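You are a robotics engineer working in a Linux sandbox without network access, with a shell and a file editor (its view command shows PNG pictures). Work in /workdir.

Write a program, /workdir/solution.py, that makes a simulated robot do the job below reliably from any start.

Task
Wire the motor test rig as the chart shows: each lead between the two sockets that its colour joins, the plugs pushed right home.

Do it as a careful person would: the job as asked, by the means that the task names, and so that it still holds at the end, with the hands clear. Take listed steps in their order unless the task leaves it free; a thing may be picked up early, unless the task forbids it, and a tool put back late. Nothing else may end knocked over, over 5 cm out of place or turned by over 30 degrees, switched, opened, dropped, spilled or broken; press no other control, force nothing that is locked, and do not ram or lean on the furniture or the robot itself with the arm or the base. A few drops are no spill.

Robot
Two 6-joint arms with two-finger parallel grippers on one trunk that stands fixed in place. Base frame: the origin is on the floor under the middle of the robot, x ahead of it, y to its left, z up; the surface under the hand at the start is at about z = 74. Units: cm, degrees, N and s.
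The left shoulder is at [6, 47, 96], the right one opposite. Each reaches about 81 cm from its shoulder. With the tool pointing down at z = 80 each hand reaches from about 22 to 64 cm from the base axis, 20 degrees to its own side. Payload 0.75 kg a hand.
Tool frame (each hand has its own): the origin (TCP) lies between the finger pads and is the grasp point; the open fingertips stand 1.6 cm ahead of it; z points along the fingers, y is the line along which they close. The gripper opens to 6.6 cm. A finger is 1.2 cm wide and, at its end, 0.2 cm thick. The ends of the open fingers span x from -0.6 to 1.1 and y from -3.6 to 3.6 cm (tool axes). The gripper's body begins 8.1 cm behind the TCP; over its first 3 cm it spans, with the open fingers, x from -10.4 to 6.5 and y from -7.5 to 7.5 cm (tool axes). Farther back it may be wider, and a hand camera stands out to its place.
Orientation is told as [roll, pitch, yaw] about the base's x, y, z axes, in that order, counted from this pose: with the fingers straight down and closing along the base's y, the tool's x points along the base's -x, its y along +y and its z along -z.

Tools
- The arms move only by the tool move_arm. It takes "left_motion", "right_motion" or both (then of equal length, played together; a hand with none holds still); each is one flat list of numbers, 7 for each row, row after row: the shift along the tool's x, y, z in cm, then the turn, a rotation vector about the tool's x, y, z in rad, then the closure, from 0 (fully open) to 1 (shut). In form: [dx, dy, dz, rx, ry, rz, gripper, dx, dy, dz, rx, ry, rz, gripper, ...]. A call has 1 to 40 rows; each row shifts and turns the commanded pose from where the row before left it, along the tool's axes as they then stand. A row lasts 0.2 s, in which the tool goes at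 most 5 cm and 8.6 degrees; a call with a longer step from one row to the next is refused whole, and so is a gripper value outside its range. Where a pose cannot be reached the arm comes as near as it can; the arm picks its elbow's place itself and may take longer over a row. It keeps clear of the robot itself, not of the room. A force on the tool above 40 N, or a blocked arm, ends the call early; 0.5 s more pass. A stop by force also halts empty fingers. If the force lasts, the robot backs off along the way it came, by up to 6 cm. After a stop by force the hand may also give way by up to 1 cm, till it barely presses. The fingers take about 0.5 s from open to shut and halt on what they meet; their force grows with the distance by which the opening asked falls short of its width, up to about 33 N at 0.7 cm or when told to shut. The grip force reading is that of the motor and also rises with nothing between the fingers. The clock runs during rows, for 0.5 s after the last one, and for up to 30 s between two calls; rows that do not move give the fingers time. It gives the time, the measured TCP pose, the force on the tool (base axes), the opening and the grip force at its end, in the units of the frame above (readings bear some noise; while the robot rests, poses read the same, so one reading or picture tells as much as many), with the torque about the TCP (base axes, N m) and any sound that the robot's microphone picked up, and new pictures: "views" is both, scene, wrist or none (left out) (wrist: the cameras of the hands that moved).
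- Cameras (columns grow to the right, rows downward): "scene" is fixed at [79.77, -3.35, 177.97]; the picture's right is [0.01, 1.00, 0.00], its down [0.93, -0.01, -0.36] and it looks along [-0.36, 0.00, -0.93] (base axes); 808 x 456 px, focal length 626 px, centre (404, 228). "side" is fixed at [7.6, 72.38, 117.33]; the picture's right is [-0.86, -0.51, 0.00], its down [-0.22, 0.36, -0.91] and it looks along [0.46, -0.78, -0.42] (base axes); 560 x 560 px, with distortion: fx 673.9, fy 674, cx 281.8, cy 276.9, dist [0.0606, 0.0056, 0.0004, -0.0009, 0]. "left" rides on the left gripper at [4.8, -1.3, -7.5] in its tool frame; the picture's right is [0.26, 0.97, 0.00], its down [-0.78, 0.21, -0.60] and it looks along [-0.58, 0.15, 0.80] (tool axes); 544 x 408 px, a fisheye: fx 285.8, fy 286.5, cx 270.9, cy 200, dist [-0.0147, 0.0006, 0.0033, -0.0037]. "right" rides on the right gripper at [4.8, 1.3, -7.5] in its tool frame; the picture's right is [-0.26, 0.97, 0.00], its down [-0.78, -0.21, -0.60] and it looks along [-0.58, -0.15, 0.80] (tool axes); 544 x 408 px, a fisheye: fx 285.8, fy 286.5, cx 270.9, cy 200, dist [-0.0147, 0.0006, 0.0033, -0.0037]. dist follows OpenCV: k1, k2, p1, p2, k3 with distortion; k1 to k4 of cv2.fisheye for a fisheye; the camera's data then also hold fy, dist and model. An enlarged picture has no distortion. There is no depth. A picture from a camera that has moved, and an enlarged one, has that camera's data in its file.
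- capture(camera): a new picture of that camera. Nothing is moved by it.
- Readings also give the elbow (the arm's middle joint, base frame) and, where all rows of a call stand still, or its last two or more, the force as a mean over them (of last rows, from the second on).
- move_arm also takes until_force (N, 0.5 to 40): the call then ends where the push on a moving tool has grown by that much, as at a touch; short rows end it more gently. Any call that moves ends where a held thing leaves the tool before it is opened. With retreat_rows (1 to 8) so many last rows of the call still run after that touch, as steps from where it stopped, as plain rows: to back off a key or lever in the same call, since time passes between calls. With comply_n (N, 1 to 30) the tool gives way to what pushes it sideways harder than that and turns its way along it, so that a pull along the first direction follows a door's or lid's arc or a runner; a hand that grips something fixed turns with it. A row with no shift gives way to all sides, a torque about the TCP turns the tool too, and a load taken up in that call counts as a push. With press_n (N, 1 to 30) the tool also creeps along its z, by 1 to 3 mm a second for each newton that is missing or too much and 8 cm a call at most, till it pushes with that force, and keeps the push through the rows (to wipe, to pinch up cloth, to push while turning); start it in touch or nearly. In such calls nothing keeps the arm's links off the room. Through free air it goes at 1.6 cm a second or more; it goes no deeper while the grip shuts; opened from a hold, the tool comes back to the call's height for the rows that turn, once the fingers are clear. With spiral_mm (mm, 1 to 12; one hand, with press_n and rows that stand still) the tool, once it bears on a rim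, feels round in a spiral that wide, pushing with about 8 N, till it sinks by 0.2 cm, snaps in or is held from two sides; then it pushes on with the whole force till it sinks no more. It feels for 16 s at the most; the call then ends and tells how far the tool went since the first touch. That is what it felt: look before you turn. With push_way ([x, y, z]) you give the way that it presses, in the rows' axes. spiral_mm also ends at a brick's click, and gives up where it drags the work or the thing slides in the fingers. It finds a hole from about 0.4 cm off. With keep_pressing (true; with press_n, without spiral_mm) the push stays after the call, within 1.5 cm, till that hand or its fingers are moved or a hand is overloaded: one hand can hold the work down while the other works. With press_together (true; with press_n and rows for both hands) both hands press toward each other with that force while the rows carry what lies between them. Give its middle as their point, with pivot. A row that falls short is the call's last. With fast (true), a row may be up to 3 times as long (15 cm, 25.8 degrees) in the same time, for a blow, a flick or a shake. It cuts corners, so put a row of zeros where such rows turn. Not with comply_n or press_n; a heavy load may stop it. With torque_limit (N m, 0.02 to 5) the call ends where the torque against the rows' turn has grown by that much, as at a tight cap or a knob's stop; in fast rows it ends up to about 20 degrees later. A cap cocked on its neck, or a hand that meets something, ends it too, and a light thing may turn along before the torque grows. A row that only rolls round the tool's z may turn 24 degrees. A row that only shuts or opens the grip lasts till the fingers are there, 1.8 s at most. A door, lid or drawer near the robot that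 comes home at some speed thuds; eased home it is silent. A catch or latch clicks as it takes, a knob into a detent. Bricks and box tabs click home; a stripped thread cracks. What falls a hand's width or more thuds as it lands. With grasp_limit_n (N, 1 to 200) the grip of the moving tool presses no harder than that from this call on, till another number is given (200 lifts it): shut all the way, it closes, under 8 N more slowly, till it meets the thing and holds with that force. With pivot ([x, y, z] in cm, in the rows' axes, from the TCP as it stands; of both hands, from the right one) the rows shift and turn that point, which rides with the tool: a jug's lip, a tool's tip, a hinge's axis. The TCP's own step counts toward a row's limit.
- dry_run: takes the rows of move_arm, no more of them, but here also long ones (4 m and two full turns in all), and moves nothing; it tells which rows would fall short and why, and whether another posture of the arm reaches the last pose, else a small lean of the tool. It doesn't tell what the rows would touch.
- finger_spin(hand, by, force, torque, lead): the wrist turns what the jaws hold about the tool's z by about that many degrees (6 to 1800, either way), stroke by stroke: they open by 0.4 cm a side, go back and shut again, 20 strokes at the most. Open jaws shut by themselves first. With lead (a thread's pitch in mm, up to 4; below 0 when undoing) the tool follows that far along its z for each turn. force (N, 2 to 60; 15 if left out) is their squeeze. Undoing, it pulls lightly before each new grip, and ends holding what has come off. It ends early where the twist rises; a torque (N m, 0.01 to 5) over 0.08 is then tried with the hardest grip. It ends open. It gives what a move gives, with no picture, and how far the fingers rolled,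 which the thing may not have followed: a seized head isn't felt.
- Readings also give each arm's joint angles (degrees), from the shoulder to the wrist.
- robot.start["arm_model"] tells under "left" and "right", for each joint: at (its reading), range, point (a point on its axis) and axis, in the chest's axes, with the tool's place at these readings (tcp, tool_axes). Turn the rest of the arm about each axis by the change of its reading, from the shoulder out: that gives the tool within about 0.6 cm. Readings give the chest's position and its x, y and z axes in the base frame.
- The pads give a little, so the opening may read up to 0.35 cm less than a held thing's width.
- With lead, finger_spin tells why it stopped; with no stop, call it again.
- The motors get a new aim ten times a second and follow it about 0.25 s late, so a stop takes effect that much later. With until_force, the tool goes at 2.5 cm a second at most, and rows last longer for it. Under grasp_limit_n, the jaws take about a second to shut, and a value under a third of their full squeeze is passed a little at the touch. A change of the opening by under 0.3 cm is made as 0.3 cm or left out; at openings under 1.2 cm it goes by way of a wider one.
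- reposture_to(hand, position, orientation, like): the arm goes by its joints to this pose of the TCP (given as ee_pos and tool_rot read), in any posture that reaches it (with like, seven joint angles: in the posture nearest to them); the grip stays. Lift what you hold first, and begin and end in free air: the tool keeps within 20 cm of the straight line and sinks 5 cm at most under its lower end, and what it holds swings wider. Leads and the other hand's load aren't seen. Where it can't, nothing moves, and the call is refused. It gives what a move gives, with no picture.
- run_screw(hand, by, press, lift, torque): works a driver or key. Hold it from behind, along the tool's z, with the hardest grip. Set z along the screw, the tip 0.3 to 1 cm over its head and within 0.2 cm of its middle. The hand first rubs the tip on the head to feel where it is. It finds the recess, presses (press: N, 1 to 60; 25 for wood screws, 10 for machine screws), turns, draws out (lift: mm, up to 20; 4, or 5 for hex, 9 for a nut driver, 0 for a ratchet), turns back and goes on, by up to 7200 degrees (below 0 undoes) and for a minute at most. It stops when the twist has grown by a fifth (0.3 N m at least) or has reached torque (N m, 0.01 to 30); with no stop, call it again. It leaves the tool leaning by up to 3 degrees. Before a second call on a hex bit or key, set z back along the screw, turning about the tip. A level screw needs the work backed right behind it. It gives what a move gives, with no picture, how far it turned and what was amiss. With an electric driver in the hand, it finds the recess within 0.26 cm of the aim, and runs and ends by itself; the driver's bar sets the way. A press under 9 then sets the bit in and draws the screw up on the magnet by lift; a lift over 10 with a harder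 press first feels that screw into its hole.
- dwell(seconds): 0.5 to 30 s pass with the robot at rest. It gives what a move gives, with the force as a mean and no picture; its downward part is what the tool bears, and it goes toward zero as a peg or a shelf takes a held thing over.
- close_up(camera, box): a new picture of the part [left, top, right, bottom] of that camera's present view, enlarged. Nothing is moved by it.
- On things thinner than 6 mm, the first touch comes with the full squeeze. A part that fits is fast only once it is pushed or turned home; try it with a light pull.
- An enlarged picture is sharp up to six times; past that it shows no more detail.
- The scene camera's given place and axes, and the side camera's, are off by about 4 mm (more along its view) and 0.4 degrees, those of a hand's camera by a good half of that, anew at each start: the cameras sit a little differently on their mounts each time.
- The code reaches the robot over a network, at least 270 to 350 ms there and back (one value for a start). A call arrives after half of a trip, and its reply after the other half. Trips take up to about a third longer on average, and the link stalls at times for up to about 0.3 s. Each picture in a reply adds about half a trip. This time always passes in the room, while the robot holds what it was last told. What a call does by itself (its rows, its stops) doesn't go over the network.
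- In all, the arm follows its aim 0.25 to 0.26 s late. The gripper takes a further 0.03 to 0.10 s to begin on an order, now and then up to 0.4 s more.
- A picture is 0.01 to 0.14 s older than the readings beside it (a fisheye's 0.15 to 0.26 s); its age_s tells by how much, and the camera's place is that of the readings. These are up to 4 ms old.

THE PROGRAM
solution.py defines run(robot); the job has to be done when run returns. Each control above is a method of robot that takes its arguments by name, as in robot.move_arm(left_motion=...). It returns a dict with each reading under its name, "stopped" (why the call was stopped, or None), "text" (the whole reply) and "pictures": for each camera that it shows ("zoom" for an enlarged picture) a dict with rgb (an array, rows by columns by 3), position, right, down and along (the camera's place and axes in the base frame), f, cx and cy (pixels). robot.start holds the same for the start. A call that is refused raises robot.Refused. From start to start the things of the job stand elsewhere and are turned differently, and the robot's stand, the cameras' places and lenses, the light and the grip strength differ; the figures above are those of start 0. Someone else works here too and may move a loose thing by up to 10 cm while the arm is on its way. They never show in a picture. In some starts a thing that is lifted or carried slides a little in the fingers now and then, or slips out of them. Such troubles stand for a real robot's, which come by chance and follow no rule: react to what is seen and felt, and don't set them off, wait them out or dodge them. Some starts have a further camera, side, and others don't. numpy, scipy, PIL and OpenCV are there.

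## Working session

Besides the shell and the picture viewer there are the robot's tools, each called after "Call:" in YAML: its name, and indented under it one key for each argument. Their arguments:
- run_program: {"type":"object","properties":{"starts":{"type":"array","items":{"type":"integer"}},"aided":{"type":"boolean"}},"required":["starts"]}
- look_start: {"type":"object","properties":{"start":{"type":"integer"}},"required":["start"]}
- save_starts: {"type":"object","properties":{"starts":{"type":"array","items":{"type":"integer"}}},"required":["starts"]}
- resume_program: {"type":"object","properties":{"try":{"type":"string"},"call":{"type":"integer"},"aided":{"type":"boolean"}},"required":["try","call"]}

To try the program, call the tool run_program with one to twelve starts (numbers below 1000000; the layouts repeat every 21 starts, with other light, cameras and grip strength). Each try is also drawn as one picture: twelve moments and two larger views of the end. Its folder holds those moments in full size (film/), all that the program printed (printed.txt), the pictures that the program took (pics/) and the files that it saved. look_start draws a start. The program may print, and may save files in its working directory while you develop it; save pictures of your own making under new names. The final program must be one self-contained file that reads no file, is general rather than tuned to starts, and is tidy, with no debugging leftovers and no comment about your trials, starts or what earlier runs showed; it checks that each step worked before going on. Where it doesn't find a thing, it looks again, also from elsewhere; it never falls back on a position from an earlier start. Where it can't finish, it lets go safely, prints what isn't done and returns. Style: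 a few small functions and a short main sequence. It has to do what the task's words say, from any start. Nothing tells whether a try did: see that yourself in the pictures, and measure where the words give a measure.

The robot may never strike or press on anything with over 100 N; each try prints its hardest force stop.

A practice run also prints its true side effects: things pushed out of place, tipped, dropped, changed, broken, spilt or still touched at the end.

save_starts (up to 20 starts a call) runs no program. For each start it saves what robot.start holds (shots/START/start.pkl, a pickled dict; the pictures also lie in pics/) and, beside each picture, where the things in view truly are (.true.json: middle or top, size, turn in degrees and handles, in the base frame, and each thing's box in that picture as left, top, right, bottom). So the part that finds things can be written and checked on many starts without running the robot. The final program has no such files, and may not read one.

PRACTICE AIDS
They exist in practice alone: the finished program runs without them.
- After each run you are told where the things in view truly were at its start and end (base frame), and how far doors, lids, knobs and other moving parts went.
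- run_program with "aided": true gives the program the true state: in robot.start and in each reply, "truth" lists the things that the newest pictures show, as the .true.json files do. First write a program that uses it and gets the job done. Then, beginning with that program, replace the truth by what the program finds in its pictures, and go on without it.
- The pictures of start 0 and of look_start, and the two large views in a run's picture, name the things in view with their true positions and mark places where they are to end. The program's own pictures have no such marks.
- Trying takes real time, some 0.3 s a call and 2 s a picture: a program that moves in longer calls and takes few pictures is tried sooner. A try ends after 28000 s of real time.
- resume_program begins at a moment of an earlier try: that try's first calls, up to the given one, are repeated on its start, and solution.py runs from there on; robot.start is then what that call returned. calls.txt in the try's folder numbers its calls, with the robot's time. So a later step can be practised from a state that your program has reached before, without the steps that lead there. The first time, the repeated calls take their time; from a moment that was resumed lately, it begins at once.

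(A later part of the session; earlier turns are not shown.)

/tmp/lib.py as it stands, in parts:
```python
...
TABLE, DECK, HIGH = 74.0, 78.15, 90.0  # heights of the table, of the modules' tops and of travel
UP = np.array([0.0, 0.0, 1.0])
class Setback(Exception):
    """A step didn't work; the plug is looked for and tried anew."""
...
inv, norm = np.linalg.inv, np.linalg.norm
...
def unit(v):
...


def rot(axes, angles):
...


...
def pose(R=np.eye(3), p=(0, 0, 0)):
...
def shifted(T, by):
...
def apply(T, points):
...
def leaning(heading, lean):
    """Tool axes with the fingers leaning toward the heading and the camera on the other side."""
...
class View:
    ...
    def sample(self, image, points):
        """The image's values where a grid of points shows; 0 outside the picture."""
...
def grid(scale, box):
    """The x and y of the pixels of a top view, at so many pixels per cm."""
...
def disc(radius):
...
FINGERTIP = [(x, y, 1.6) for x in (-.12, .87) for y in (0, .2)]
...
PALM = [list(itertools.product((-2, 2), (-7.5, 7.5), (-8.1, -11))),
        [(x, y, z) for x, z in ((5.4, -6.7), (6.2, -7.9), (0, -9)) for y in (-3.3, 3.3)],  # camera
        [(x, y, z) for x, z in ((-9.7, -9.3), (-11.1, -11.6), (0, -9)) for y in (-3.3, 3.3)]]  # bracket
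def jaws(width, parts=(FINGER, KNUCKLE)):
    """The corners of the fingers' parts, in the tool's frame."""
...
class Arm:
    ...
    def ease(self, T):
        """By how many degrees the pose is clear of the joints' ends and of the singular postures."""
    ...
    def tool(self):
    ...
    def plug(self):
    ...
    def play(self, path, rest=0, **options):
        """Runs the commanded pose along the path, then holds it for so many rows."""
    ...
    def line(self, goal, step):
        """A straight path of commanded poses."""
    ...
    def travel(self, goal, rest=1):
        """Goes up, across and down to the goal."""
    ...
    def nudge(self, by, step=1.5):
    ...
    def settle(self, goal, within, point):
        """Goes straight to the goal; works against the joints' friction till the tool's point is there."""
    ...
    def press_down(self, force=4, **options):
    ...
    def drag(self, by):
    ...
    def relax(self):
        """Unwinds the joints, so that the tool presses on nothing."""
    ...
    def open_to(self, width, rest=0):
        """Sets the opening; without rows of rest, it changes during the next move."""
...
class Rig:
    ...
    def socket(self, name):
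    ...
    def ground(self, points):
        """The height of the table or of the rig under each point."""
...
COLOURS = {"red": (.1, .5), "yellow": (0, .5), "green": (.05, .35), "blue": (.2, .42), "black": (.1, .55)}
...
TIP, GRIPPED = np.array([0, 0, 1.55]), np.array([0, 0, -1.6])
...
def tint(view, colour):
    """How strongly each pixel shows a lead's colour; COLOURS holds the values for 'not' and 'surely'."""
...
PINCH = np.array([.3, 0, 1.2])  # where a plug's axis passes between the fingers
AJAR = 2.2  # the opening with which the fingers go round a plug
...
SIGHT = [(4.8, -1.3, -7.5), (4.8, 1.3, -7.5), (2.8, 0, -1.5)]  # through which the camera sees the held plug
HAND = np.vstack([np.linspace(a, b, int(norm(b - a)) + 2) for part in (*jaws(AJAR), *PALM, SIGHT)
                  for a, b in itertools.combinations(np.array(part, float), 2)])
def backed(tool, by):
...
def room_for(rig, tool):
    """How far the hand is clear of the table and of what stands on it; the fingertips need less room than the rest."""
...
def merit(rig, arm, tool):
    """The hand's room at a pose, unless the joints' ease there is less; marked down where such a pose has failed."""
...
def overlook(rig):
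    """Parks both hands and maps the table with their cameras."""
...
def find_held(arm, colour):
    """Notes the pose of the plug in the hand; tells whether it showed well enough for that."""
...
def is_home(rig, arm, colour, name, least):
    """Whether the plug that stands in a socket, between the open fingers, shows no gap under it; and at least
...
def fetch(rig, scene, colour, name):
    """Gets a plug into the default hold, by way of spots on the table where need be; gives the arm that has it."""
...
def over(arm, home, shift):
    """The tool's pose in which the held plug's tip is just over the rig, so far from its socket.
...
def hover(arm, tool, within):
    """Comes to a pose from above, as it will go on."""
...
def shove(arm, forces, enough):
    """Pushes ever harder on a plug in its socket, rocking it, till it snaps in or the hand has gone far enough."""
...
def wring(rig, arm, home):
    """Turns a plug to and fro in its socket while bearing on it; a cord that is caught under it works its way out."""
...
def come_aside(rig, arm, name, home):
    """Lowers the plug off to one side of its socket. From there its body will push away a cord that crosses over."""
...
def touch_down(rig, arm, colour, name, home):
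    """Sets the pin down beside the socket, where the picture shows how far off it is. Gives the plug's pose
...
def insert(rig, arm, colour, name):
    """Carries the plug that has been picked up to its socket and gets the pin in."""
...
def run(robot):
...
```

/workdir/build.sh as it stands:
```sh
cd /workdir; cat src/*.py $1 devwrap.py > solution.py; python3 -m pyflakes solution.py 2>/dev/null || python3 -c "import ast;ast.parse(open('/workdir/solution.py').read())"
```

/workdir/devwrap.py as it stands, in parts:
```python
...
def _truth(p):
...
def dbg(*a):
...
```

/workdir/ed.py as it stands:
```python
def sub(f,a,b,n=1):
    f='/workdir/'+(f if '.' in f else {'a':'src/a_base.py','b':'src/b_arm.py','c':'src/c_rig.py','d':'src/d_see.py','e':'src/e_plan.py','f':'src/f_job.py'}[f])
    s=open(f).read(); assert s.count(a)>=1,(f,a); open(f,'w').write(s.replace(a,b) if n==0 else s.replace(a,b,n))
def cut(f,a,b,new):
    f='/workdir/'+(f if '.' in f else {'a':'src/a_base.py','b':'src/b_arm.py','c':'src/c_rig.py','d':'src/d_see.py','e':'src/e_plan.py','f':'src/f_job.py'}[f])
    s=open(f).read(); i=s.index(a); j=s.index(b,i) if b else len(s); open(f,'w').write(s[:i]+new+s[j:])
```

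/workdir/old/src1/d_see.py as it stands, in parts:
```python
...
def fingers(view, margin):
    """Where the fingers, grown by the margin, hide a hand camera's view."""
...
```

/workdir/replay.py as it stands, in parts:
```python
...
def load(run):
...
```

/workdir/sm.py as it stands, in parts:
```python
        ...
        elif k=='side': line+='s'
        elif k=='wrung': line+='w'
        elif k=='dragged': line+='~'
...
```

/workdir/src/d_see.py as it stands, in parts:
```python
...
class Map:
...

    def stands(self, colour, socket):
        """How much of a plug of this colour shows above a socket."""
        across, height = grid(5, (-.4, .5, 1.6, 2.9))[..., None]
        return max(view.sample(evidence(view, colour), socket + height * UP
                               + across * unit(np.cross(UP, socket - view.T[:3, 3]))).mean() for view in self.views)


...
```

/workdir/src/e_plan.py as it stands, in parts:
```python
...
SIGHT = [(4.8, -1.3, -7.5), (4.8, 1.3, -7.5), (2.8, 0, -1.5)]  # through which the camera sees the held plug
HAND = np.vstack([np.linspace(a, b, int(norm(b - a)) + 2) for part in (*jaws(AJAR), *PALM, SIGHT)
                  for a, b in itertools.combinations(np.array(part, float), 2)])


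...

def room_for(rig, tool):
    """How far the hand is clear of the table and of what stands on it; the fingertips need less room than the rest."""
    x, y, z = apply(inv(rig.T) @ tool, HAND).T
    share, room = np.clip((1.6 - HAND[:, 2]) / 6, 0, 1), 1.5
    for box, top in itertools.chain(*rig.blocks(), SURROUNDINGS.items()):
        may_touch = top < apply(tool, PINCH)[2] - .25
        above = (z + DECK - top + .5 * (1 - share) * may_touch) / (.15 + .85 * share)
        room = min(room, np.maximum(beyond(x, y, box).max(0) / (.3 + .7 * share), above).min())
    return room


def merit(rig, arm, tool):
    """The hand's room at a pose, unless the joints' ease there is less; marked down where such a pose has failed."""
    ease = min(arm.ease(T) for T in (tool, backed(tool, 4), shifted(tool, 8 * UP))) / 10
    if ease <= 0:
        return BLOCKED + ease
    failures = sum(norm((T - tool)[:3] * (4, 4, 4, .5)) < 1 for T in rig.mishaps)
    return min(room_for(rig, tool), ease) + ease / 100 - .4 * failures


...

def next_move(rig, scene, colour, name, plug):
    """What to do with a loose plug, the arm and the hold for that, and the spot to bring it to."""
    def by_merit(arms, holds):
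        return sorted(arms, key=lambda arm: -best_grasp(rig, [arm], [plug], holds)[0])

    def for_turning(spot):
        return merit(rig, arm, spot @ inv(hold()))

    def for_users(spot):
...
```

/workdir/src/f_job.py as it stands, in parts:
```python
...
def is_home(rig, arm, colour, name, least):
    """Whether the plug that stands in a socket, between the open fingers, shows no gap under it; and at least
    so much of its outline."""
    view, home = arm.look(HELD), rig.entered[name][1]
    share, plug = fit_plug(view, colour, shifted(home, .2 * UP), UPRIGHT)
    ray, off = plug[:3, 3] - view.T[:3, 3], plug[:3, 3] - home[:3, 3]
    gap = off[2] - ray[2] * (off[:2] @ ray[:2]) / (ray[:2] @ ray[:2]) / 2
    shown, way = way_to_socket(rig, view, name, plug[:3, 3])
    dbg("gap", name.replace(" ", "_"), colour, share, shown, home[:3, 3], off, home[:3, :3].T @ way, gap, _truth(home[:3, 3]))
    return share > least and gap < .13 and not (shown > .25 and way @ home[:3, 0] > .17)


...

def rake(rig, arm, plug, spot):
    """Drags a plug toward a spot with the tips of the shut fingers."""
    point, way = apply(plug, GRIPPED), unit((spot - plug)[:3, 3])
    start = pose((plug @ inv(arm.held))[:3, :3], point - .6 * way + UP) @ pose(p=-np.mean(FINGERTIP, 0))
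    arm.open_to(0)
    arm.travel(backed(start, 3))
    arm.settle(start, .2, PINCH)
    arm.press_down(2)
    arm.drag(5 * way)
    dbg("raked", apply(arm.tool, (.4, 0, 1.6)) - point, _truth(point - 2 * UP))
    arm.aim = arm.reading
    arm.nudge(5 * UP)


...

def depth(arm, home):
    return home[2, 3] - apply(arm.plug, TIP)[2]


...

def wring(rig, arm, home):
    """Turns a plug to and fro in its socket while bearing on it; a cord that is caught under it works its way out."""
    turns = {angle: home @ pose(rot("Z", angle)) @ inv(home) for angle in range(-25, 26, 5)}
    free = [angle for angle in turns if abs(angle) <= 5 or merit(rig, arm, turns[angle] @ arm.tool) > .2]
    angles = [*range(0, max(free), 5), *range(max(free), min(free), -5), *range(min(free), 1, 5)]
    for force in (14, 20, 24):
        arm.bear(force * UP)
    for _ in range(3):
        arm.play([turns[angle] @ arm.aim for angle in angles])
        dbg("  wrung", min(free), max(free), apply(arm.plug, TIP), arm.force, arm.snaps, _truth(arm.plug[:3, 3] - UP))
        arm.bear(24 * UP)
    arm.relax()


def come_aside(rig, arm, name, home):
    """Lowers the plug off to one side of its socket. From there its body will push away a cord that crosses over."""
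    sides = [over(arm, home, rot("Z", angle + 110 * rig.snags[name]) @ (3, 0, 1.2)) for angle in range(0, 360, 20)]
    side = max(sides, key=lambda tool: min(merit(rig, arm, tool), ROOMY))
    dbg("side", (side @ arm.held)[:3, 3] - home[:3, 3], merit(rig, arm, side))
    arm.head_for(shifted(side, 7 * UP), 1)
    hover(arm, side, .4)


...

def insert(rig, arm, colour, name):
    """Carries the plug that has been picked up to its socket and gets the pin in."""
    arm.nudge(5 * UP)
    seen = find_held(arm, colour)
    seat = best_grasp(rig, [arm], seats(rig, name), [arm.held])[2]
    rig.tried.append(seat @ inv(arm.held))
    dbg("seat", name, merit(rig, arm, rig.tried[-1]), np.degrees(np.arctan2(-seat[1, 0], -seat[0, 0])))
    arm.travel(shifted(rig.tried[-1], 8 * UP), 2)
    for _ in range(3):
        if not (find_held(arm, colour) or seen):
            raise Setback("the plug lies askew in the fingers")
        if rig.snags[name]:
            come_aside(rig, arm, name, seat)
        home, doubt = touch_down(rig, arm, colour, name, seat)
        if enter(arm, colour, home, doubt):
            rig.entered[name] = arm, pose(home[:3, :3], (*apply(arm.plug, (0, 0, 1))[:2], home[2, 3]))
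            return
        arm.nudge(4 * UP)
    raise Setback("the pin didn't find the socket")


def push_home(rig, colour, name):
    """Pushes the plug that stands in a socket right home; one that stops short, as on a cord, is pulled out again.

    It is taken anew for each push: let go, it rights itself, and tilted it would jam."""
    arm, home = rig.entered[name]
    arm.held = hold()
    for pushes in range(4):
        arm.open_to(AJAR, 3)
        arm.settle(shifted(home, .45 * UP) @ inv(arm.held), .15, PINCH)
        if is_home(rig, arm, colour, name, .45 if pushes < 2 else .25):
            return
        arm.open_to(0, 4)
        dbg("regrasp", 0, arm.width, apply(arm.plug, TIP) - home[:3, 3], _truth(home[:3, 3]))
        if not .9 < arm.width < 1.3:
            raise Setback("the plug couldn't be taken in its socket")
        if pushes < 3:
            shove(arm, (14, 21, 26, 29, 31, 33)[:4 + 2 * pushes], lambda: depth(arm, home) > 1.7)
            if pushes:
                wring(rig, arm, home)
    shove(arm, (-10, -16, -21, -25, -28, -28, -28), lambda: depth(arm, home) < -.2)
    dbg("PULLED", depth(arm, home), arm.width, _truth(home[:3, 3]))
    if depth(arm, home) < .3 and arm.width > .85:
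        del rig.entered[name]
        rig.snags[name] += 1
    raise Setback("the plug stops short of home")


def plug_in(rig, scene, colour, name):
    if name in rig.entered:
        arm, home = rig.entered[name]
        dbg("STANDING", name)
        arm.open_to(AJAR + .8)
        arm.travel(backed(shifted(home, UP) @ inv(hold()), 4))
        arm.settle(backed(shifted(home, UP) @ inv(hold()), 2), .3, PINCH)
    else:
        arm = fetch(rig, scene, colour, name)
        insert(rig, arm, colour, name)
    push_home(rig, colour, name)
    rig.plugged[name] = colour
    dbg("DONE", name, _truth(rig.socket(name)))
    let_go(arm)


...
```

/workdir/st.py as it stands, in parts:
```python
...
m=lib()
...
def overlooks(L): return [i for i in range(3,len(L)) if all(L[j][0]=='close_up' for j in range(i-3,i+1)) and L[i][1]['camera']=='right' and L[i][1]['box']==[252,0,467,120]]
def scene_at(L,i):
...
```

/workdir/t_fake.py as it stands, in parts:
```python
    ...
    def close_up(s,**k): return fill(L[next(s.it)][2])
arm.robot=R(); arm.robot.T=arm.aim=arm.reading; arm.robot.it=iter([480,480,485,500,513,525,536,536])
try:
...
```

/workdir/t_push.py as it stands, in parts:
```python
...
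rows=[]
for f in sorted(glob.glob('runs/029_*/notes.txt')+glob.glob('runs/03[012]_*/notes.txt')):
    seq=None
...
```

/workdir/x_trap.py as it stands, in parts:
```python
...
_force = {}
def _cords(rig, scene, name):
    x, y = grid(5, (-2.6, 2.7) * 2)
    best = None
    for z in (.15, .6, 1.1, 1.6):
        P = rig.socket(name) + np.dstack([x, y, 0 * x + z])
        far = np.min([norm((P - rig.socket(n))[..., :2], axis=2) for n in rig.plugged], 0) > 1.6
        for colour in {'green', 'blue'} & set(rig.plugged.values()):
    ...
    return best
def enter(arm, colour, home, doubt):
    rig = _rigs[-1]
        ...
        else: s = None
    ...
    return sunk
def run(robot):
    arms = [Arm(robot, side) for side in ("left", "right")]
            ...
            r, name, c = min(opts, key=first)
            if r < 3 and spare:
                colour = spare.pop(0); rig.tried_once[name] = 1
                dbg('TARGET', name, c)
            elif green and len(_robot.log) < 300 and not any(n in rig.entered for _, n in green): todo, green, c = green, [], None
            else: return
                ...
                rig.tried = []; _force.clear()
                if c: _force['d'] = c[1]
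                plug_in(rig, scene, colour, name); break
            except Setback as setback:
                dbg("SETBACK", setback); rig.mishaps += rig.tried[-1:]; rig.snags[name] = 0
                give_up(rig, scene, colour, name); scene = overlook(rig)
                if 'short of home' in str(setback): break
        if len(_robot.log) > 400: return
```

View /workdir/v/m.png

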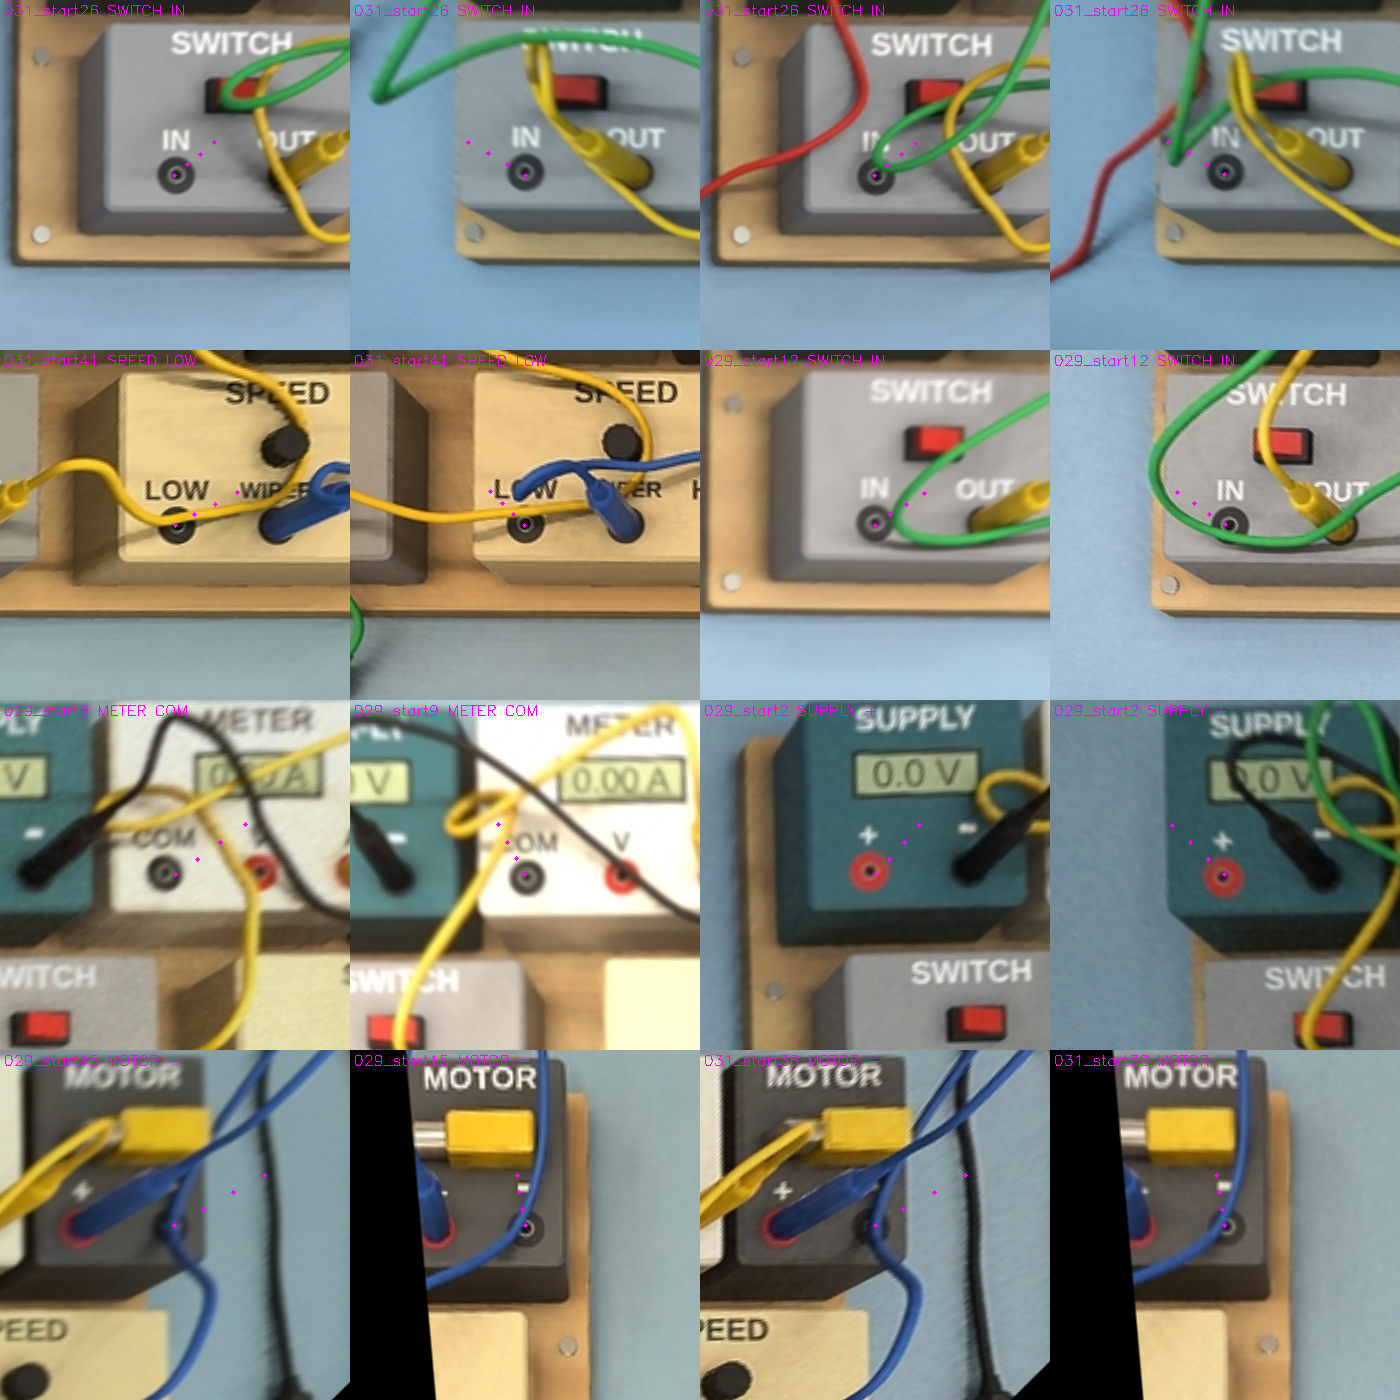

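```bash
cd /workdir && python3 - <<'E'
from ed import *
cut('f','def wring(','def come_aside(','')
sub('f','''            if pushes:
                wring(rig, arm, home)
''','')
sub('d','''    def stands(self''','''    def cords(self, colours, socket):
        """The points round and just over a socket, counted from it, at which both hands' cameras show a cord."""
        x, y = grid(5, (-2.4, 2.5) * 2)
        offsets = np.vstack([np.dstack([x, y, 0 * x + z]) for z in np.arange(.15, 3, .3)])
        agreed = np.zeros(offsets.shape[:2], bool)
        for colour in colours:
            shown = {view.arm: 0 for view in self.views}
            for view in self.views:
                cm = view.K[0, 0] / norm(socket - view.T[:3, 3])
                thin = cv2.morphologyEx(np.maximum(tint(view, colour), 0), cv2.MORPH_TOPHAT, disc(.4 * cm))
                shown[view.arm] = np.maximum(shown[view.arm], view.sample(cv2.dilate(thin, disc(.1 * cm)), socket + offsets))
            agreed |= np.minimum(*shown.values()) > .2
        return offsets[agreed]

    def stands(self''')
E
cat > t_cord2.py <<'E'
from st import *
import re,glob,time
from multiprocessing import Pool
def one(run):
    L=load(run); out=[]; notes=open(run+'/notes.txt').read().splitlines()
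    ov=overlooks(L)
    for a,b in zip(ov,ov[1:]+[9999]):
        seg=[l for l in notes if l[0]=='[' and a<=int(l[1:l.index(']')])<b]
        seat=[l for l in seg if ' seat ' in l]
        if not seat: continue
        name=' '.join(seat[0].split()[2:4])
        gaps=[float(l.split(', ')[-1][:4]) for l in seg if ' gap ' in l and 'T[' in l]
        if not gaps: continue
        rig,scene=scene_at(L,a)
        cols=[c for c in set(rig.plugged.values()) if c!='black' and list(rig.plugged.values()).count(c)==2]
        if not cols: continue
        P=scene.cords(cols,rig.socket(name)); r=np.hypot(P[:,0],P[:,1])
        trap=sum(79.35<g<79.65 for g in gaps)>1 or len(gaps)>3
        if trap or (len(r) and r.min()<1.5):
            out.append(f"{run[5:]} {a} {name:12s} {'TRAP' if trap else '    '} n={len(r)} n9={(r<.9).sum()} "+(f"r={r.min():.1f} z={np.round(sorted(set(P[r<r.min()+.3,2])),1)}" if len(r) else '')+f" {gaps}")
        else: out.append(None)
    return out
with Pool(2) as p: R=sum(p.map(one,sorted(glob.glob('runs/029_*')+glob.glob('runs/031_*'))),[])
print(len(R)); print('\n'.join(r for r in R if r))
E
time python3 t_cord2.py
```

```text
182
029_start12 537 METER COM         n=182 n9=0 r=1.0 z=[1.6 2.2 2.5 2.8] [79.9, 79.3]
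029_start12 775 SWITCH IN    TRAP n=27 n9=25 r=0.6 z=[1.3 1.6 1.9 2.2 2.5 2.8] [79.5, 79.5, 79.5, 79.5, 79.9, 79.3]
029_start13 409 MOTOR -      TRAP n=75 n9=0 r=1.1 z=[0.2 0.4 0.7 1. ] [79.7, 79.5, 79.5, 79.4]
029_start13 827 METER A           n=19 n9=9 r=0.6 z=[0.2 0.4 0.7 1. ] [79.7, 79.3]
029_start15 324 MOTOR -      TRAP n=57 n9=18 r=0.3 z=[0.2 0.4] [79.7, 79.5, 79.5, 79.5, 79.5, 79.6, 79.5, 79.5]
029_start15 529 MOTOR -           n=51 n9=4 r=0.8 z=[1.9 2.2 2.5] [79.7, 79.3]
029_start17 182 MOTOR +      TRAP n=0 n9=0  [79.3, 79.3, 79.3, 79.3, 79.4]
029_start17 309 SPEED WIPER  TRAP n=0 n9=0  [79.3, 79.3, 79.3, 79.3]
029_start17 454 MOTOR +      TRAP n=0 n9=0  [79.3, 79.3, 79.3, 79.3, 78.4]
029_start2 502 METER COM         n=205 n9=0 r=1.2 z=[1.6 1.9 2.2 2.5] [79.9, 79.3]
029_start2 764 SUPPLY +     TRAP n=0 n9=0  [79.3, 79.3, 79.3, 79.3, 77.9]
029_start7 395 SUPPLY -     TRAP n=0 n9=0  [79.7, 79.7, 79.8, 79.3]
029_start9 428 METER COM    TRAP n=126 n9=42 r=0.0 z=[1.9 2.2 2.5] [79.5, 79.5, 79.5, 79.5, 79.4]
031_start22 332 MOTOR -           n=74 n9=1 r=0.9 z=[2.2 2.5 2.8] [79.3]
031_start22 597 SUPPLY +          n=51 n9=0 r=1.0 z=[2.5 2.8] [79.7, 79.2]
031_start25 316 MOTOR -           n=101 n9=1 r=0.9 z=[1.6 1.9 2.2 2.5] [79.3]
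031_start26 691 SWITCH IN    TRAP n=12 n9=0 r=2.7 z=[1.3 1.6 1.9 2.2] [79.7, 79.6, 79.6, 79.6]
031_start26 792 SWITCH IN    TRAP n=132 n9=18 r=0.4 z=[1.6 1.9 2.2 2.5 2.8] [79.9, 79.5, 79.5]
031_start27 595 SPEED LOW         n=136 n9=15 r=0.4 z=[0.2 0.4] [79.3]
031_start30 444 SUPPLY -          n=271 n9=17 r=0.6 z=[1.6 1.9 2.2 2.5 2.8] [79.3]
031_start30 501 METER COM         n=477 n9=49 r=0.3 z=[2.5 2.8] [79.8, 79.3]
031_start31 500 METER COM         n=44 n9=0 r=1.3 z=[2.5 2.8] [79.3]
031_start36 319 MOTOR -      TRAP n=95 n9=36 r=0.0 z=[0.2 0.4] [79.9, 79.6, 79.5, 79.5]
031_start36 433 MOTOR -           n=94 n9=36 r=0.0 z=[0.2 0.4] [79.9, 79.3]
031_start37 372 MOTOR -      TRAP n=71 n9=4 r=0.6 z=[2.8] [79.8, 79.6, 79.5, 79.5]
031_start37 490 MOTOR -      TRAP n=128 n9=65 r=0.0 z=[1.  1.3 1.6 1.9 2.2] [79.9, 79.5, 79.5, 79.5]
031_start37 594 MOTOR -      TRAP n=146 n9=71 r=0.0 z=[1.  1.3 1.6 1.9] [79.8, 79.6, 79.5, 79.3]
031_start37 840 SPEED LOW         n=93 n9=26 r=0.4 z=[0.2 0.4] [79.3]
031_start41 570 SPEED LOW    TRAP n=131 n9=35 r=0.0 z=[1.  1.3 1.6 1.9] [79.4, 79.5, 79.4]
real	0m36.638s
user	1m4.464s
sys	0m1.642s
```

```bash
cd /workdir && python3 - <<'E'
from ed import *
sub('e','''def next_move(''','''def on_tips(R, point):
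    """The tool's pose with these axes and its fingertips at the point."""
    return pose(R, point) @ pose(p=-np.mean(FINGERTIP, 0) * (1, 0, 1))


def way_to_brush(rig, socket, cord, tried):
    """The arm, its first pose and its stroke with which to push a cord off a socket: a long one, square to the cord."""
    options = []
    for angle, arm, heading in itertools.product(range(0, 360, 30), rig.arms, range(-90, 91, 45)):
        way = rot("Z", angle)[:, 0]
        behind = min(cord @ way) - .7
        start = on_tips(leaning(heading, 0), socket + np.clip(behind, -2, 0) * way)
        if rig.ground(apply(start, PINCH)) == DECK:
            length = next((d for d in np.arange(0, 6, .5) if merit(rig, arm, shifted(start, d * way)) < 1), 6) - .5
            repeats = sum(max(way @ unit(stroke), 0) ** 2 for stroke in tried)
            options += [(behind + .4 * length - repeats + arm.ease(start) / 100, arm, start, length * way)] * (length > 2)
    return max(options, key=first)[1:] if options else None


def next_move(''')
sub('f','''def rake(rig, arm, plug, spot):
    """Drags a plug toward a spot with the tips of the shut fingers."""
    point, way = apply(plug, GRIPPED), unit((spot - plug)[:3, 3])
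    start = pose((plug @ inv(arm.held))[:3, :3], point - .6 * way + UP) @ pose(p=-np.mean(FINGERTIP, 0))
    arm.open_to(0)
    arm.travel(backed(start, 3))
    arm.settle(start, .2, PINCH)
    arm.press_down(2)
    arm.drag(5 * way)''','''def put_tips(arm, tool):
    """Sets the tips of the shut fingers down, from a pose just over the ground."""
    arm.open_to(0)
    arm.travel(backed(tool, 3))
    arm.settle(tool, .2, PINCH)
    arm.press_down(2)


def rake(rig, arm, plug, spot):
    """Drags a plug toward a spot with the fingertips."""
    point, way = apply(plug, GRIPPED), unit((spot - plug)[:3, 3])
    put_tips(arm, on_tips((plug @ inv(arm.held))[:3, :3], point - .6 * way + UP))
    arm.drag(5 * way)''')
sub('f','''def depth(arm, home):''','''def uncover(rig, scene, name):
    """Brushes cords off a socket, where they would be caught under the plug; gives the scene after that."""
    laid = [colour for colour in COLOURS if colour != "black" and list(rig.plugged.values()).count(colour) == 2]
    socket, tried = rig.socket(name), []
    for _ in range(3):
        cord = scene.cords(laid, socket)
        gaps = norm(cord[:, :2], axis=1)
        dbg("cord", name, len(gaps) and gaps.min(), len(gaps) and cord[gaps < gaps.min() + .3].mean(0))
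        plan = (gaps < 1.2).sum() > 2 and way_to_brush(rig, socket, cord[gaps < 1.8], tried)
        if not plan:
            break
        arm, start, stroke = plan
        put_tips(arm, shifted(start, .6 * UP))
        arm.relax()
        arm.play(arm.line(shifted(arm.aim, stroke + .2 * UP), .5), until_force=15)
        dbg("brushed", arm.side, start[:3, 3] - socket, stroke, arm.tool[:3, 3] - start[:3, 3])
        arm.aim = arm.reading
        arm.nudge(6 * UP - .5 * unit(stroke))
        scene, tried = overlook(rig), [*tried, stroke]
    return scene


def depth(arm, home):''')
sub('f','''        arm = fetch(rig, scene, colour, name)
''','''        arm = fetch(rig, uncover(rig, scene, name), colour, name)
''')
# is_home: the ring, where it shows, counts for more than the height
sub('f','''    return share > least and gap < .13 and not (shown > .25 and way @ home[:3, 0] > .17)''','''    return share > least and (gap < .22 and way @ home[:3, 0] < .17 if shown > .27 else gap < .13)''')
E
cat > t_gap2.py <<'E'
import glob,numpy as np
R=[]
for f in sorted(glob.glob('runs/03[12]_*/notes.txt')):
    for l in open(f):
        w=l.replace('[',' ').replace(']',' ').replace(',',' ').split()
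        if len(w)>17 and w[1]=='gap' and 'T' in w:
            R.append((float(w[-2]),float(w[4]),float(w[5]),float(w[12]),float(w[13]),float(w[15]),w[2],f[5:-10],w[0]))
print(len(R))
for lab,sel in (('seated',lambda r:r[0]<79.35),('un',lambda r:79.35<r[0]<79.65)):
    S=[r for r in R if sel(r)]; print(lab,len(S))
    for r in sorted(S,key=lambda r:r[2]):
        if lab=='un' or r[2]<.3 or r[3]>.1 or r[5]>.09: print('  ',*r)
E
python3 t_gap2.py
```

```text
296
seated 158
   79.3 0.59 0.13 -0.04 0.18 -0.06 MOTOR_+ 032_start16 93
   79.3 0.59 0.14 -0.54 -0.17 -0.0 MOTOR_- 031_start30 437
   79.3 0.59 0.15 -0.53 0.45 0.05 SUPPLY_- 031_start39 481
   79.3 0.5 0.15 -0.27 -0.1 -0.01 MOTOR_+ 032_start22 84
   79.3 0.59 0.16 -0.52 0.28 -0.06 SUPPLY_- 031_start30 494
   79.3 0.64 0.17 -0.85 -0.22 0.02 SUPPLY_- 032_start36 446
   79.3 0.58 0.18 -0.1 -0.8 0.01 METER_A 031_start35 196
   79.3 0.55 0.22 -0.08 -0.21 -0.0 MOTOR_- 031_start37 687
   79.3 0.56 0.22 -0.11 -0.03 -0.05 METER_COM 031_start37 833
   79.3 0.61 0.22 -0.02 -0.03 0.03 MOTOR_- 032_start15 302
   79.3 0.52 0.23 0.46 -0.36 0.0 SUPPLY_- 031_start25 466
   79.3 0.54 0.25 0.07 -0.04 -0.04 SPEED_LOW 031_start27 642
   79.3 0.63 0.27 -0.12 -0.02 -0.03 MOTOR_- 031_start22 373
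   79.3 0.63 0.27 -0.03 -0.03 0.09 MOTOR_- 032_start27 266
   79.3 0.59 0.28 -0.04 -0.02 0.03 MOTOR_- 032_start4 321
   79.3 0.64 0.29 -0.1 -0.04 0.0 MOTOR_- 031_start25 393
   79.3 0.63 0.29 0.0 0.01 0.03 MOTOR_+ 031_start35 248
   79.3 0.66 0.29 -0.14 -0.03 -0.02 MOTOR_+ 031_start36 243
   79.3 0.67 0.29 -0.04 -0.03 0.17 MOTOR_- 032_start6 253
   79.3 0.63 0.32 -0.01 -0.02 0.13 MOTOR_- 032_start6 265
   79.3 0.65 0.35 0.12 0.0 0.09 MOTOR_+ 032_start15 79
   79.3 0.66 0.35 0.04 -0.01 0.17 MOTOR_- 032_start6 288
   79.3 0.67 0.37 0.06 0.01 0.19 MOTOR_- 032_start6 313
   79.3 0.61 0.39 0.02 -0.02 0.1 SPEED_HIGH 032_start18 382
   79.3 0.64 0.41 0.13 -0.0 0.08 MOTOR_- 031_start26 405
   79.3 0.51 0.41 0.15 0.05 0.05 SWITCH_OUT 031_start41 80
   79.3 0.58 0.47 0.14 -0.06 0.01 SPEED_WIPER 031_start39 362
un 38
   79.5 0.62 0.17 0.47 0.01 0.17 METER_A 032_start22 287
   79.5 0.61 0.18 -0.51 -0.29 0.17 MOTOR_- 031_start37 564
   79.5 0.64 0.19 -0.1 -0.25 0.3 MOTOR_- 031_start37 578
   79.5 0.64 0.19 0.63 -0.25 0.21 MOTOR_- 031_start37 671
   79.5 0.64 0.19 -0.08 -0.32 0.18 METER_A 032_start22 237
   79.5 0.61 0.2 -0.0 0.29 0.23 MOTOR_- 031_start36 416
   79.5 0.65 0.2 -0.07 -0.28 0.33 MOTOR_- 031_start37 552
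   79.5 0.67 0.2 0.68 0.36 0.25 SPEED_LOW 032_start22 395
   79.5 0.6 0.21 0.08 0.14 0.19 MOTOR_- 031_start36 406
   79.6 0.56 0.21 0.72 -0.25 0.22 MOTOR_- 031_start37 657
   79.6 0.69 0.21 0.68 -0.13 0.28 SPEED_LOW 032_start22 365
   79.6 0.68 0.21 0.16 -0.1 0.46 SUPPLY_- 032_start36 434
   79.6 0.65 0.22 0.05 0.21 0.26 MOTOR_- 031_start36 395
   79.6 0.62 0.23 0.05 -0.18 0.31 SWITCH_IN 031_start26 773
   79.6 0.63 0.23 0.79 0.04 0.37 MOTOR_- 031_start37 439
   79.4 0.55 0.23 0.6 0.31 0.08 METER_COM 032_start36 306
   79.6 0.62 0.24 -0.02 -0.17 0.27 SWITCH_IN 031_start26 762
   79.5 0.61 0.24 0.96 0.37 0.33 MOTOR_- 031_start37 458
   79.5 0.59 0.24 0.9 0.39 0.27 MOTOR_- 031_start37 473
   79.6 0.61 0.25 0.07 -0.15 0.26 SWITCH_IN 031_start26 751
   79.6 0.6 0.25 0.73 0.08 0.26 METER_A 032_start22 262
   79.5 0.66 0.26 0.33 0.02 0.22 MOTOR_- 031_start41 399
   79.5 0.66 0.28 0.42 -0.03 0.22 METER_V 032_start1 334
   79.5 0.67 0.31 0.52 -0.07 0.21 SPEED_LOW 032_start22 424
   79.5 0.53 0.32 0.53 -0.01 0.26 MOTOR_- 031_start27 390
   79.5 0.61 0.34 0.3 -0.04 0.11 SWITCH_IN 031_start26 850
   79.5 0.58 0.34 0.24 -0.02 0.09 SWITCH_IN 031_start26 864
   79.4 0.48 0.34 0.18 0.02 0.11 SUPPLY_- 031_start40 533
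   79.5 0.67 0.34 0.34 -0.03 0.2 METER_V 032_start1 364
   79.4 0.66 0.34 0.24 -0.04 0.18 METER_V 032_start1 394
   79.5 0.6 0.37 0.28 0.01 0.1 SPEED_LOW 031_start41 639
   79.4 0.66 0.37 0.17 -0.01 0.06 MOTOR_- 032_start36 229
   79.4 0.63 0.38 0.34 -0.03 0.17 SPEED_LOW 031_start41 624
   79.4 0.56 0.39 0.24 0.02 0.09 SPEED_LOW 031_start41 656
   79.4 0.6 0.42 0.28 -0.01 0.08 SPEED_WIPER 031_start39 353
   79.5 0.66 0.42 0.35 -0.05 0.17 SPEED_LOW 032_start16 394
   79.4 0.62 0.45 0.12 0.04 0.02 SPEED_WIPER 032_start36 145
   79.6 0.64 0.54 0.64 -0.05 0.34 METER_COM 032_start27 404
```

```bash
cd /workdir && python3 - <<'E'
from ed import *
cut('f','def enter(','def insert(','''def enter(rig, arm, colour, name, home, doubt):
    """Lets the pin feel its way into the socket; tells whether it is in, else lifts it off again."""
    hover(arm, over(arm, home, 0), .1)
    arm.press_down(6, spiral_mm=doubt)
    dbg("spiral", apply(arm.plug, TIP) - home[:3, 3], arm.force, _truth(home[:3, 3]))
    shove(arm, (14, 20), lambda: not .45 < depth(arm, home) < 1.7)
    if depth(arm, home) < .45:
        arm.nudge(4 * UP)
        return False
    rig.entered[name] = arm, pose(home[:3, :3], (*apply(arm.plug, (0, 0, 1))[:2], home[2, 3]))
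    if depth(arm, home) > .75 and norm((apply(arm.plug, TIP) - home[:3, 3])[:2]) < .35:
        return True
    if find_held(arm, colour) and arm.plug[2, 2] < -.99 and depth(arm, home) > .45:
        return True
    arm.nudge(4 * UP)
    del rig.entered[name]
    raise Setback("the plug gave way in the fingers")


''')
sub('f','''        home, doubt = touch_down(rig, arm, colour, name, seat)
        if enter(arm, colour, home, doubt):
            rig.entered[name] = arm, pose(home[:3, :3], (*apply(arm.plug, (0, 0, 1))[:2], home[2, 3]))
            return
        arm.nudge(4 * UP)
''','''        if enter(rig, arm, colour, name, *touch_down(rig, arm, colour, name, seat)):
            return
''')
sub('f','''        if is_home(rig, arm, colour, name, .45 if pushes < 2 else .25):''','''        if pushes and is_home(rig, arm, colour, name, .45 if pushes < 2 else .25):''')
sub('f','''        if not .9 < arm.width < 1.3:
            raise Setback("the plug couldn't be taken in its socket")''','''        if arm.width < .5:
            del rig.entered[name]
        if not .9 < arm.width < 1.3:
            raise Setback("the plug couldn't be taken in its socket")''')
cut('x_trap.py','def enter(','def run(','')
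cut('x_trap.py','def _cords(','def run(','''def _cords(rig, scene, name):
    P = scene.cords([c for c in ('blue', 'green', 'yellow') if list(rig.plugged.values()).count(c) == 2], rig.socket(name))
    if len(P) > 2: return np.sort(norm(P[:, :2], axis=1))[2], None
''')
sub('x_trap.py',"                if c: _force['d'] = c[1]\n","")
sub('x_trap.py',"r < 3 and spare","r < 1.2 and spare")
sub('x_trap.py',"len(_robot.log) < 300","len(_robot.log) < 350")
sub('x_trap.py',"> 400","> 480")
sub('x_trap.py',"rig.snags[name] = 0","None")
sub('x_trap.py',"                if 'short of home' in str(setback): break\n","")
sub('sm.py',"        elif k=='wrung'","        elif k=='cord': line+=' c'+w[4]\n        elif k=='brushed': line+='B'\n        elif k=='wrung'")
sub('t_fake.py',"iter([480,480,485,500,513,525,536,536])","iter([480,480,485,500,513,525,536,536,536])")
E
sh build.sh x_trap.py; python3 t_fake.py | tail -4; cat > t_tmp.py <<'E'
from st import *
import time
for run,c,name in [('031_start26',792,'SWITCH IN'),('031_start41',570,'SPEED LOW'),('029_start12',775,'SWITCH IN'),('029_start9',428,'METER COM'),('029_start15',324,'MOTOR -'),('031_start37',372,'MOTOR -'),('031_start37',490,'MOTOR -'),('029_start13',409,'MOTOR -'),('031_start30',444,'SUPPLY -')]:
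    L=load('runs/'+run); rig,scene=scene_at(L,c); t=time.time()
    cord=scene.cords([c for c in ('blue','green','yellow') if list(rig.plugged.values()).count(c)==2],rig.socket(name)); cord=cord[np.hypot(*cord[:,:2].T)<1.8]
    tried=[]
    for k in range(3):
        p=m.way_to_brush(rig,rig.socket(name),cord,tried)
        if p: print(run,name,cord.mean(0),p[0].side,m.apply(p[1],m.PINCH)-rig.socket(name),p[2],round(time.time()-t,1)); tried.append(p[2])
        else: print(run,name,None)
E
python3 t_tmp.py
```

```text
  bear -10 [ 55.07 -11.46  78.86] [0 0 2] False 
PULLED -0.73 1.04 
SETBACK the plug stops short of home
dict_keys([]) 2Traceback (most recent call last):
  File "/workdir/t_tmp.py", line 8, in <module>
    p=m.way_to_brush(rig,rig.socket(name),cord,tried)
  File "/tmp/lib.py", line 866, in way_to_brush
    options += [(behind + .4 * length - repeats + arm.ease(start) / 100, arm, start, length * way)] * (length > 2)
               ~~~~~~~~~~~~~~~~~~~~~~~~~~~~~~~~~~~~~~~~~~~~~~~~~~~~~~~~~~~~~~~~~~~~~~~~~~~~~~~~~~~~~^~~~~~~~~~~~~~
TypeError: can't multiply sequence by non-int of type 'numpy.bool'
```

```bash
cd /workdir && python3 - <<'E'
from ed import *
sub('e','''            options += [(behind + .4 * length - repeats + arm.ease(start) / 100, arm, start, length * way)] * (length > 2)
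''','''            if length > 2:
                options.append((behind + .4 * length - repeats + arm.ease(start) / 100, arm, start, length * way))
''')
E
python3 t_tmp.py
```

```text
031_start26 SWITCH IN None
031_start26 SWITCH IN None
031_start26 SWITCH IN None
031_start41 SPEED LOW None
031_start41 SPEED LOW None
031_start41 SPEED LOW None
029_start12 SWITCH IN None
029_start12 SWITCH IN None
029_start12 SWITCH IN None
029_start9 METER COM None
029_start9 METER COM None
029_start9 METER COM None
029_start15 MOTOR - None
029_start15 MOTOR - None
029_start15 MOTOR - None
031_start37 MOTOR - None
031_start37 MOTOR - None
031_start37 MOTOR - None
031_start37 MOTOR - None
031_start37 MOTOR - None
031_start37 MOTOR - None
029_start13 MOTOR - None
029_start13 MOTOR - None
029_start13 MOTOR - None
031_start30 SUPPLY - None
031_start30 SUPPLY - None
031_start30 SUPPLY - None
```

```bash
cd /workdir && cat > t_tmp2.py <<'E'
from st import *
L=load('runs/031_start41'); rig,scene=scene_at(L,570)
s=rig.socket('SPEED LOW')
for arm in rig.arms:
  for lean in (0,15,30):
    print(arm.side,lean,[(round(arm.ease(T),1),round(m.room_for(rig,T),2),round(m.merit(rig,arm,T),2)) for h in range(-90,91,45) for T in [m.on_tips(m.leaning(h,lean),s)]])
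E
python3 t_tmp2.py | sed 's/np.float64//g'
```

```text
left 0 [((-4.5), (1.1), (-3.45)), ((-4.5), (0.3), (-3.45)), ((-4.5), (0.53), (-3.45)), ((-4.5), (0.67), (-3.45)), ((-4.5), (0.18), (-3.45))]
left 15 [((-4.5), (1.22), (-3.45)), ((-4.5), (1.32), (-3.45)), ((-4.5), (0.0), (-3.45)), ((-4.5), (-0.25), (-3.45)), ((-4.5), (-0.32), (-3.45))]
left 30 [((4.0), (-0.13), (-0.13)), ((10.4), (0.35), (0.36)), ((-4.5), (0.11), (-3.45)), ((-4.5), (-0.61), (-3.45)), ((-4.5), (-0.38), (-3.45))]
right 0 [((15.7), (1.1), (1.11)), ((15.1), (0.3), (0.31)), ((14.5), (0.53), (0.54)), ((14.3), (0.67), (0.68)), ((14.5), (0.18), (0.19))]
right 15 [((4.4), (1.22), (-3.07)), ((14.6), (1.32), (1.22)), ((22.2), (0.0), (0.02)), ((25.1), (-0.25), (-0.23)), ((22.3), (-0.32), (-0.3))]
right 30 [((-4.1), (-0.13), (-3.41)), ((12.9), (0.35), (0.36)), ((26.2), (0.11), (0.13)), ((2.7), (-0.61), (-0.61)), ((25.4), (-0.38), (-0.35))]
```

```bash
cd /workdir && python3 - <<'E'
from ed import *
sub('e','''HAND = np.vstack([np.linspace(a, b, int(norm(b - a)) + 2) for part in (*jaws(AJAR), *PALM, SIGHT)
                  for a, b in itertools.combinations(np.array(part, float), 2)])
''','''HAND, SHUT_HAND = (np.vstack([np.linspace(a, b, int(norm(b - a)) + 2)
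                              for part in parts for a, b in itertools.combinations(np.array(part, float), 2)])
                   for parts in ((*jaws(AJAR), *PALM, SIGHT), (*jaws(0), *PALM)))
''')
sub('e','def room_for(rig, tool):','def room_for(rig, tool, hand):')
sub('e','apply(inv(rig.T) @ tool, HAND).T','apply(inv(rig.T) @ tool, hand).T')
sub('e','(1.6 - HAND[:, 2])','(1.6 - hand[:, 2])')
sub('e','def merit(rig, arm, tool):','def merit(rig, arm, tool, hand=HAND):')
sub('e','room_for(rig, tool), ease)','room_for(rig, tool, hand), ease)')
cut('e','    options = []\n    for angle, arm, heading','def next_move','''    options, steps = [], np.arange(0, 6, .5)
    for angle, arm, heading, lean in itertools.product(range(0, 360, 30), rig.arms, range(-90, 91, 30), (0, 25)):
        way = rot("Z", angle)[:, 0]
        behind = min(cord @ way) - .7
        point = socket + np.clip(behind, -2, 0) * way
        start = on_tips(leaning(heading, lean), point)
        clear = itertools.takewhile(lambda step: merit(rig, arm, shifted(start, step * way), SHUT_HAND) > .8, steps)
        length, repeats = max(clear, default=0), sum(max(way @ unit(stroke), 0) ** 2 for stroke in tried)
        if length > 2 and rig.ground(point) == DECK:
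            options.append((behind + .4 * length - repeats - lean / 100, arm, start, length * way))
    return max(options, key=first)[1:] if options else None


''')
sub('t_tmp.py',"m.apply(p[1],m.PINCH)-rig.socket(name),p[2]","m.apply(p[1],(.37,0,1.6))-rig.socket(name),p[2],p[1][:3,2]")
E
python3 t_tmp.py
```

```text
031_start26 SWITCH IN [ 0.92 -0.11  2.08] left [-0.59 -1.02  0.  ] [2.75 4.76 0.  ] [ 0.   -0.42 -0.91] 0.6
031_start26 SWITCH IN [ 0.92 -0.11  2.08] left [-1.3 -0.   0. ] [5.5 0.  0. ] [ 0.   -0.42 -0.91] 1.1
031_start26 SWITCH IN [ 0.92 -0.11  2.08] left [0.8  1.38 0.  ] [-2.75 -4.76  0.  ] [ 0.21 -0.37 -0.91] 1.6
031_start41 SPEED LOW [-0.06  0.26  1.3 ] right [ 1.3 -0.   0. ] [-5.5  0.   0. ] [ 0.  0. -1.] 0.4
031_start41 SPEED LOW [-0.06  0.26  1.3 ] right [ 1.3 -0.   0. ] [-5.5  0.   0. ] [ 0.  0. -1.] 0.8
031_start41 SPEED LOW [-0.06  0.26  1.3 ] right [-1.3  -0.75  0.  ] [3.03 1.75 0.  ] [ 0.37 -0.21 -0.91] 1.2
029_start12 SWITCH IN [-0.38  0.44  2.21] left [ 0.24 -0.41  0.  ] [-2.75  4.76  0.  ] [ 0.   -0.42 -0.91] 0.5
029_start12 SWITCH IN [-0.38  0.44  2.21] left [ 0.9 -0.   0. ] [-5.5  0.   0. ] [ 0.   -0.42 -0.91] 1.0
029_start12 SWITCH IN [-0.38  0.44  2.21] left [-1.29 -0.75  0.  ] [4.76 2.75 0.  ] [ 0.   -0.42 -0.91] 1.5
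029_start9 METER COM [0.   0.22 2.2 ] right [ 0.  -0.9  0. ] [0.  2.5 0. ] [ 0.37  0.21 -0.91] 0.2
029_start9 METER COM [0.   0.22 2.2 ] right [2. 0. 0.] [-5.5  0.   0. ] [ 0.37  0.21 -0.91] 0.4
029_start9 METER COM [0.   0.22 2.2 ] right [0.  1.9 0. ] [-0. -3.  0.] [ 0.37  0.21 -0.91] 0.6
029_start15 MOTOR - [-0.55  0.54  0.44] right [ 0.6  -1.04  0.  ] [-2.75  4.76  0.  ] [ 0.37  0.21 -0.91] 0.4
029_start15 MOTOR - [-0.55  0.54  0.44] right [0.64 1.11 0.  ] [-2.75 -4.76  0.  ] [ 0.21  0.37 -0.91] 0.7
029_start15 MOTOR - [-0.55  0.54  0.44] right [ 0.6  -1.04  0.  ] [-2.75  4.76  0.  ] [ 0.37  0.21 -0.91] 1.1
031_start37 MOTOR - [-0.56 -0.23  2.59] right [ 0.49 -0.85  0.  ] [-2.75  4.76  0.  ] [ 0.37  0.21 -0.91] 0.4
031_start37 MOTOR - [-0.56 -0.23  2.59] right [-0.61  1.06  0.  ] [ 2.75 -4.76  0.  ] [ 0.37  0.21 -0.91] 0.8
031_start37 MOTOR - [-0.56 -0.23  2.59] right [ 0.49 -0.85  0.  ] [-2.75  4.76  0.  ] [ 0.37  0.21 -0.91] 1.1
031_start37 MOTOR - [-0.1   0.13  1.79] right [ 0.49 -0.85  0.  ] [-2.75  4.76  0.  ] [ 0.37  0.21 -0.91] 0.4
031_start37 MOTOR - [-0.1   0.13  1.79] right [-0.66  1.15  0.  ] [ 2.75 -4.76  0.  ] [ 0.37  0.21 -0.91] 0.8
031_start37 MOTOR - [-0.1   0.13  1.79] right [ 0.49 -0.85  0.  ] [-2.75  4.76  0.  ] [ 0.37  0.21 -0.91] 1.1
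029_start13 MOTOR - [-1.   -0.94  0.63] right [ 0. -0.  0.] [-4.76 -2.75  0.  ] [ 0.  0. -1.] 0.5
029_start13 MOTOR - [-1.   -0.94  0.63] right [0.  0.3 0. ] [-0.  -5.5  0. ] [ 0.  0. -1.] 0.9
029_start13 MOTOR - [-1.   -0.94  0.63] right [ 0.1 -0.   0. ] [-5.5  0.   0. ] [ 0.  0. -1.] 1.4
031_start30 SUPPLY - [ 1.08 -0.51  1.32] right [-0.19  0.12  0.  ] [ 3.03 -1.75  0.  ] [ 0.21  0.37 -0.91] 0.2
031_start30 SUPPLY - [ 1.08 -0.51  1.32] right [0.93 1.6  0.  ] [-2.75 -4.76  0.  ] [ 0.21  0.37 -0.91] 0.4
031_start30 SUPPLY - [ 1.08 -0.51  1.32] right [-0.19  0.12  0.  ] [ 3.03 -1.75  0.  ] [ 0.21  0.37 -0.91] 0.6
```

```bash
cd /workdir && sh build.sh x_trap.py
```

```text
(no output)
```

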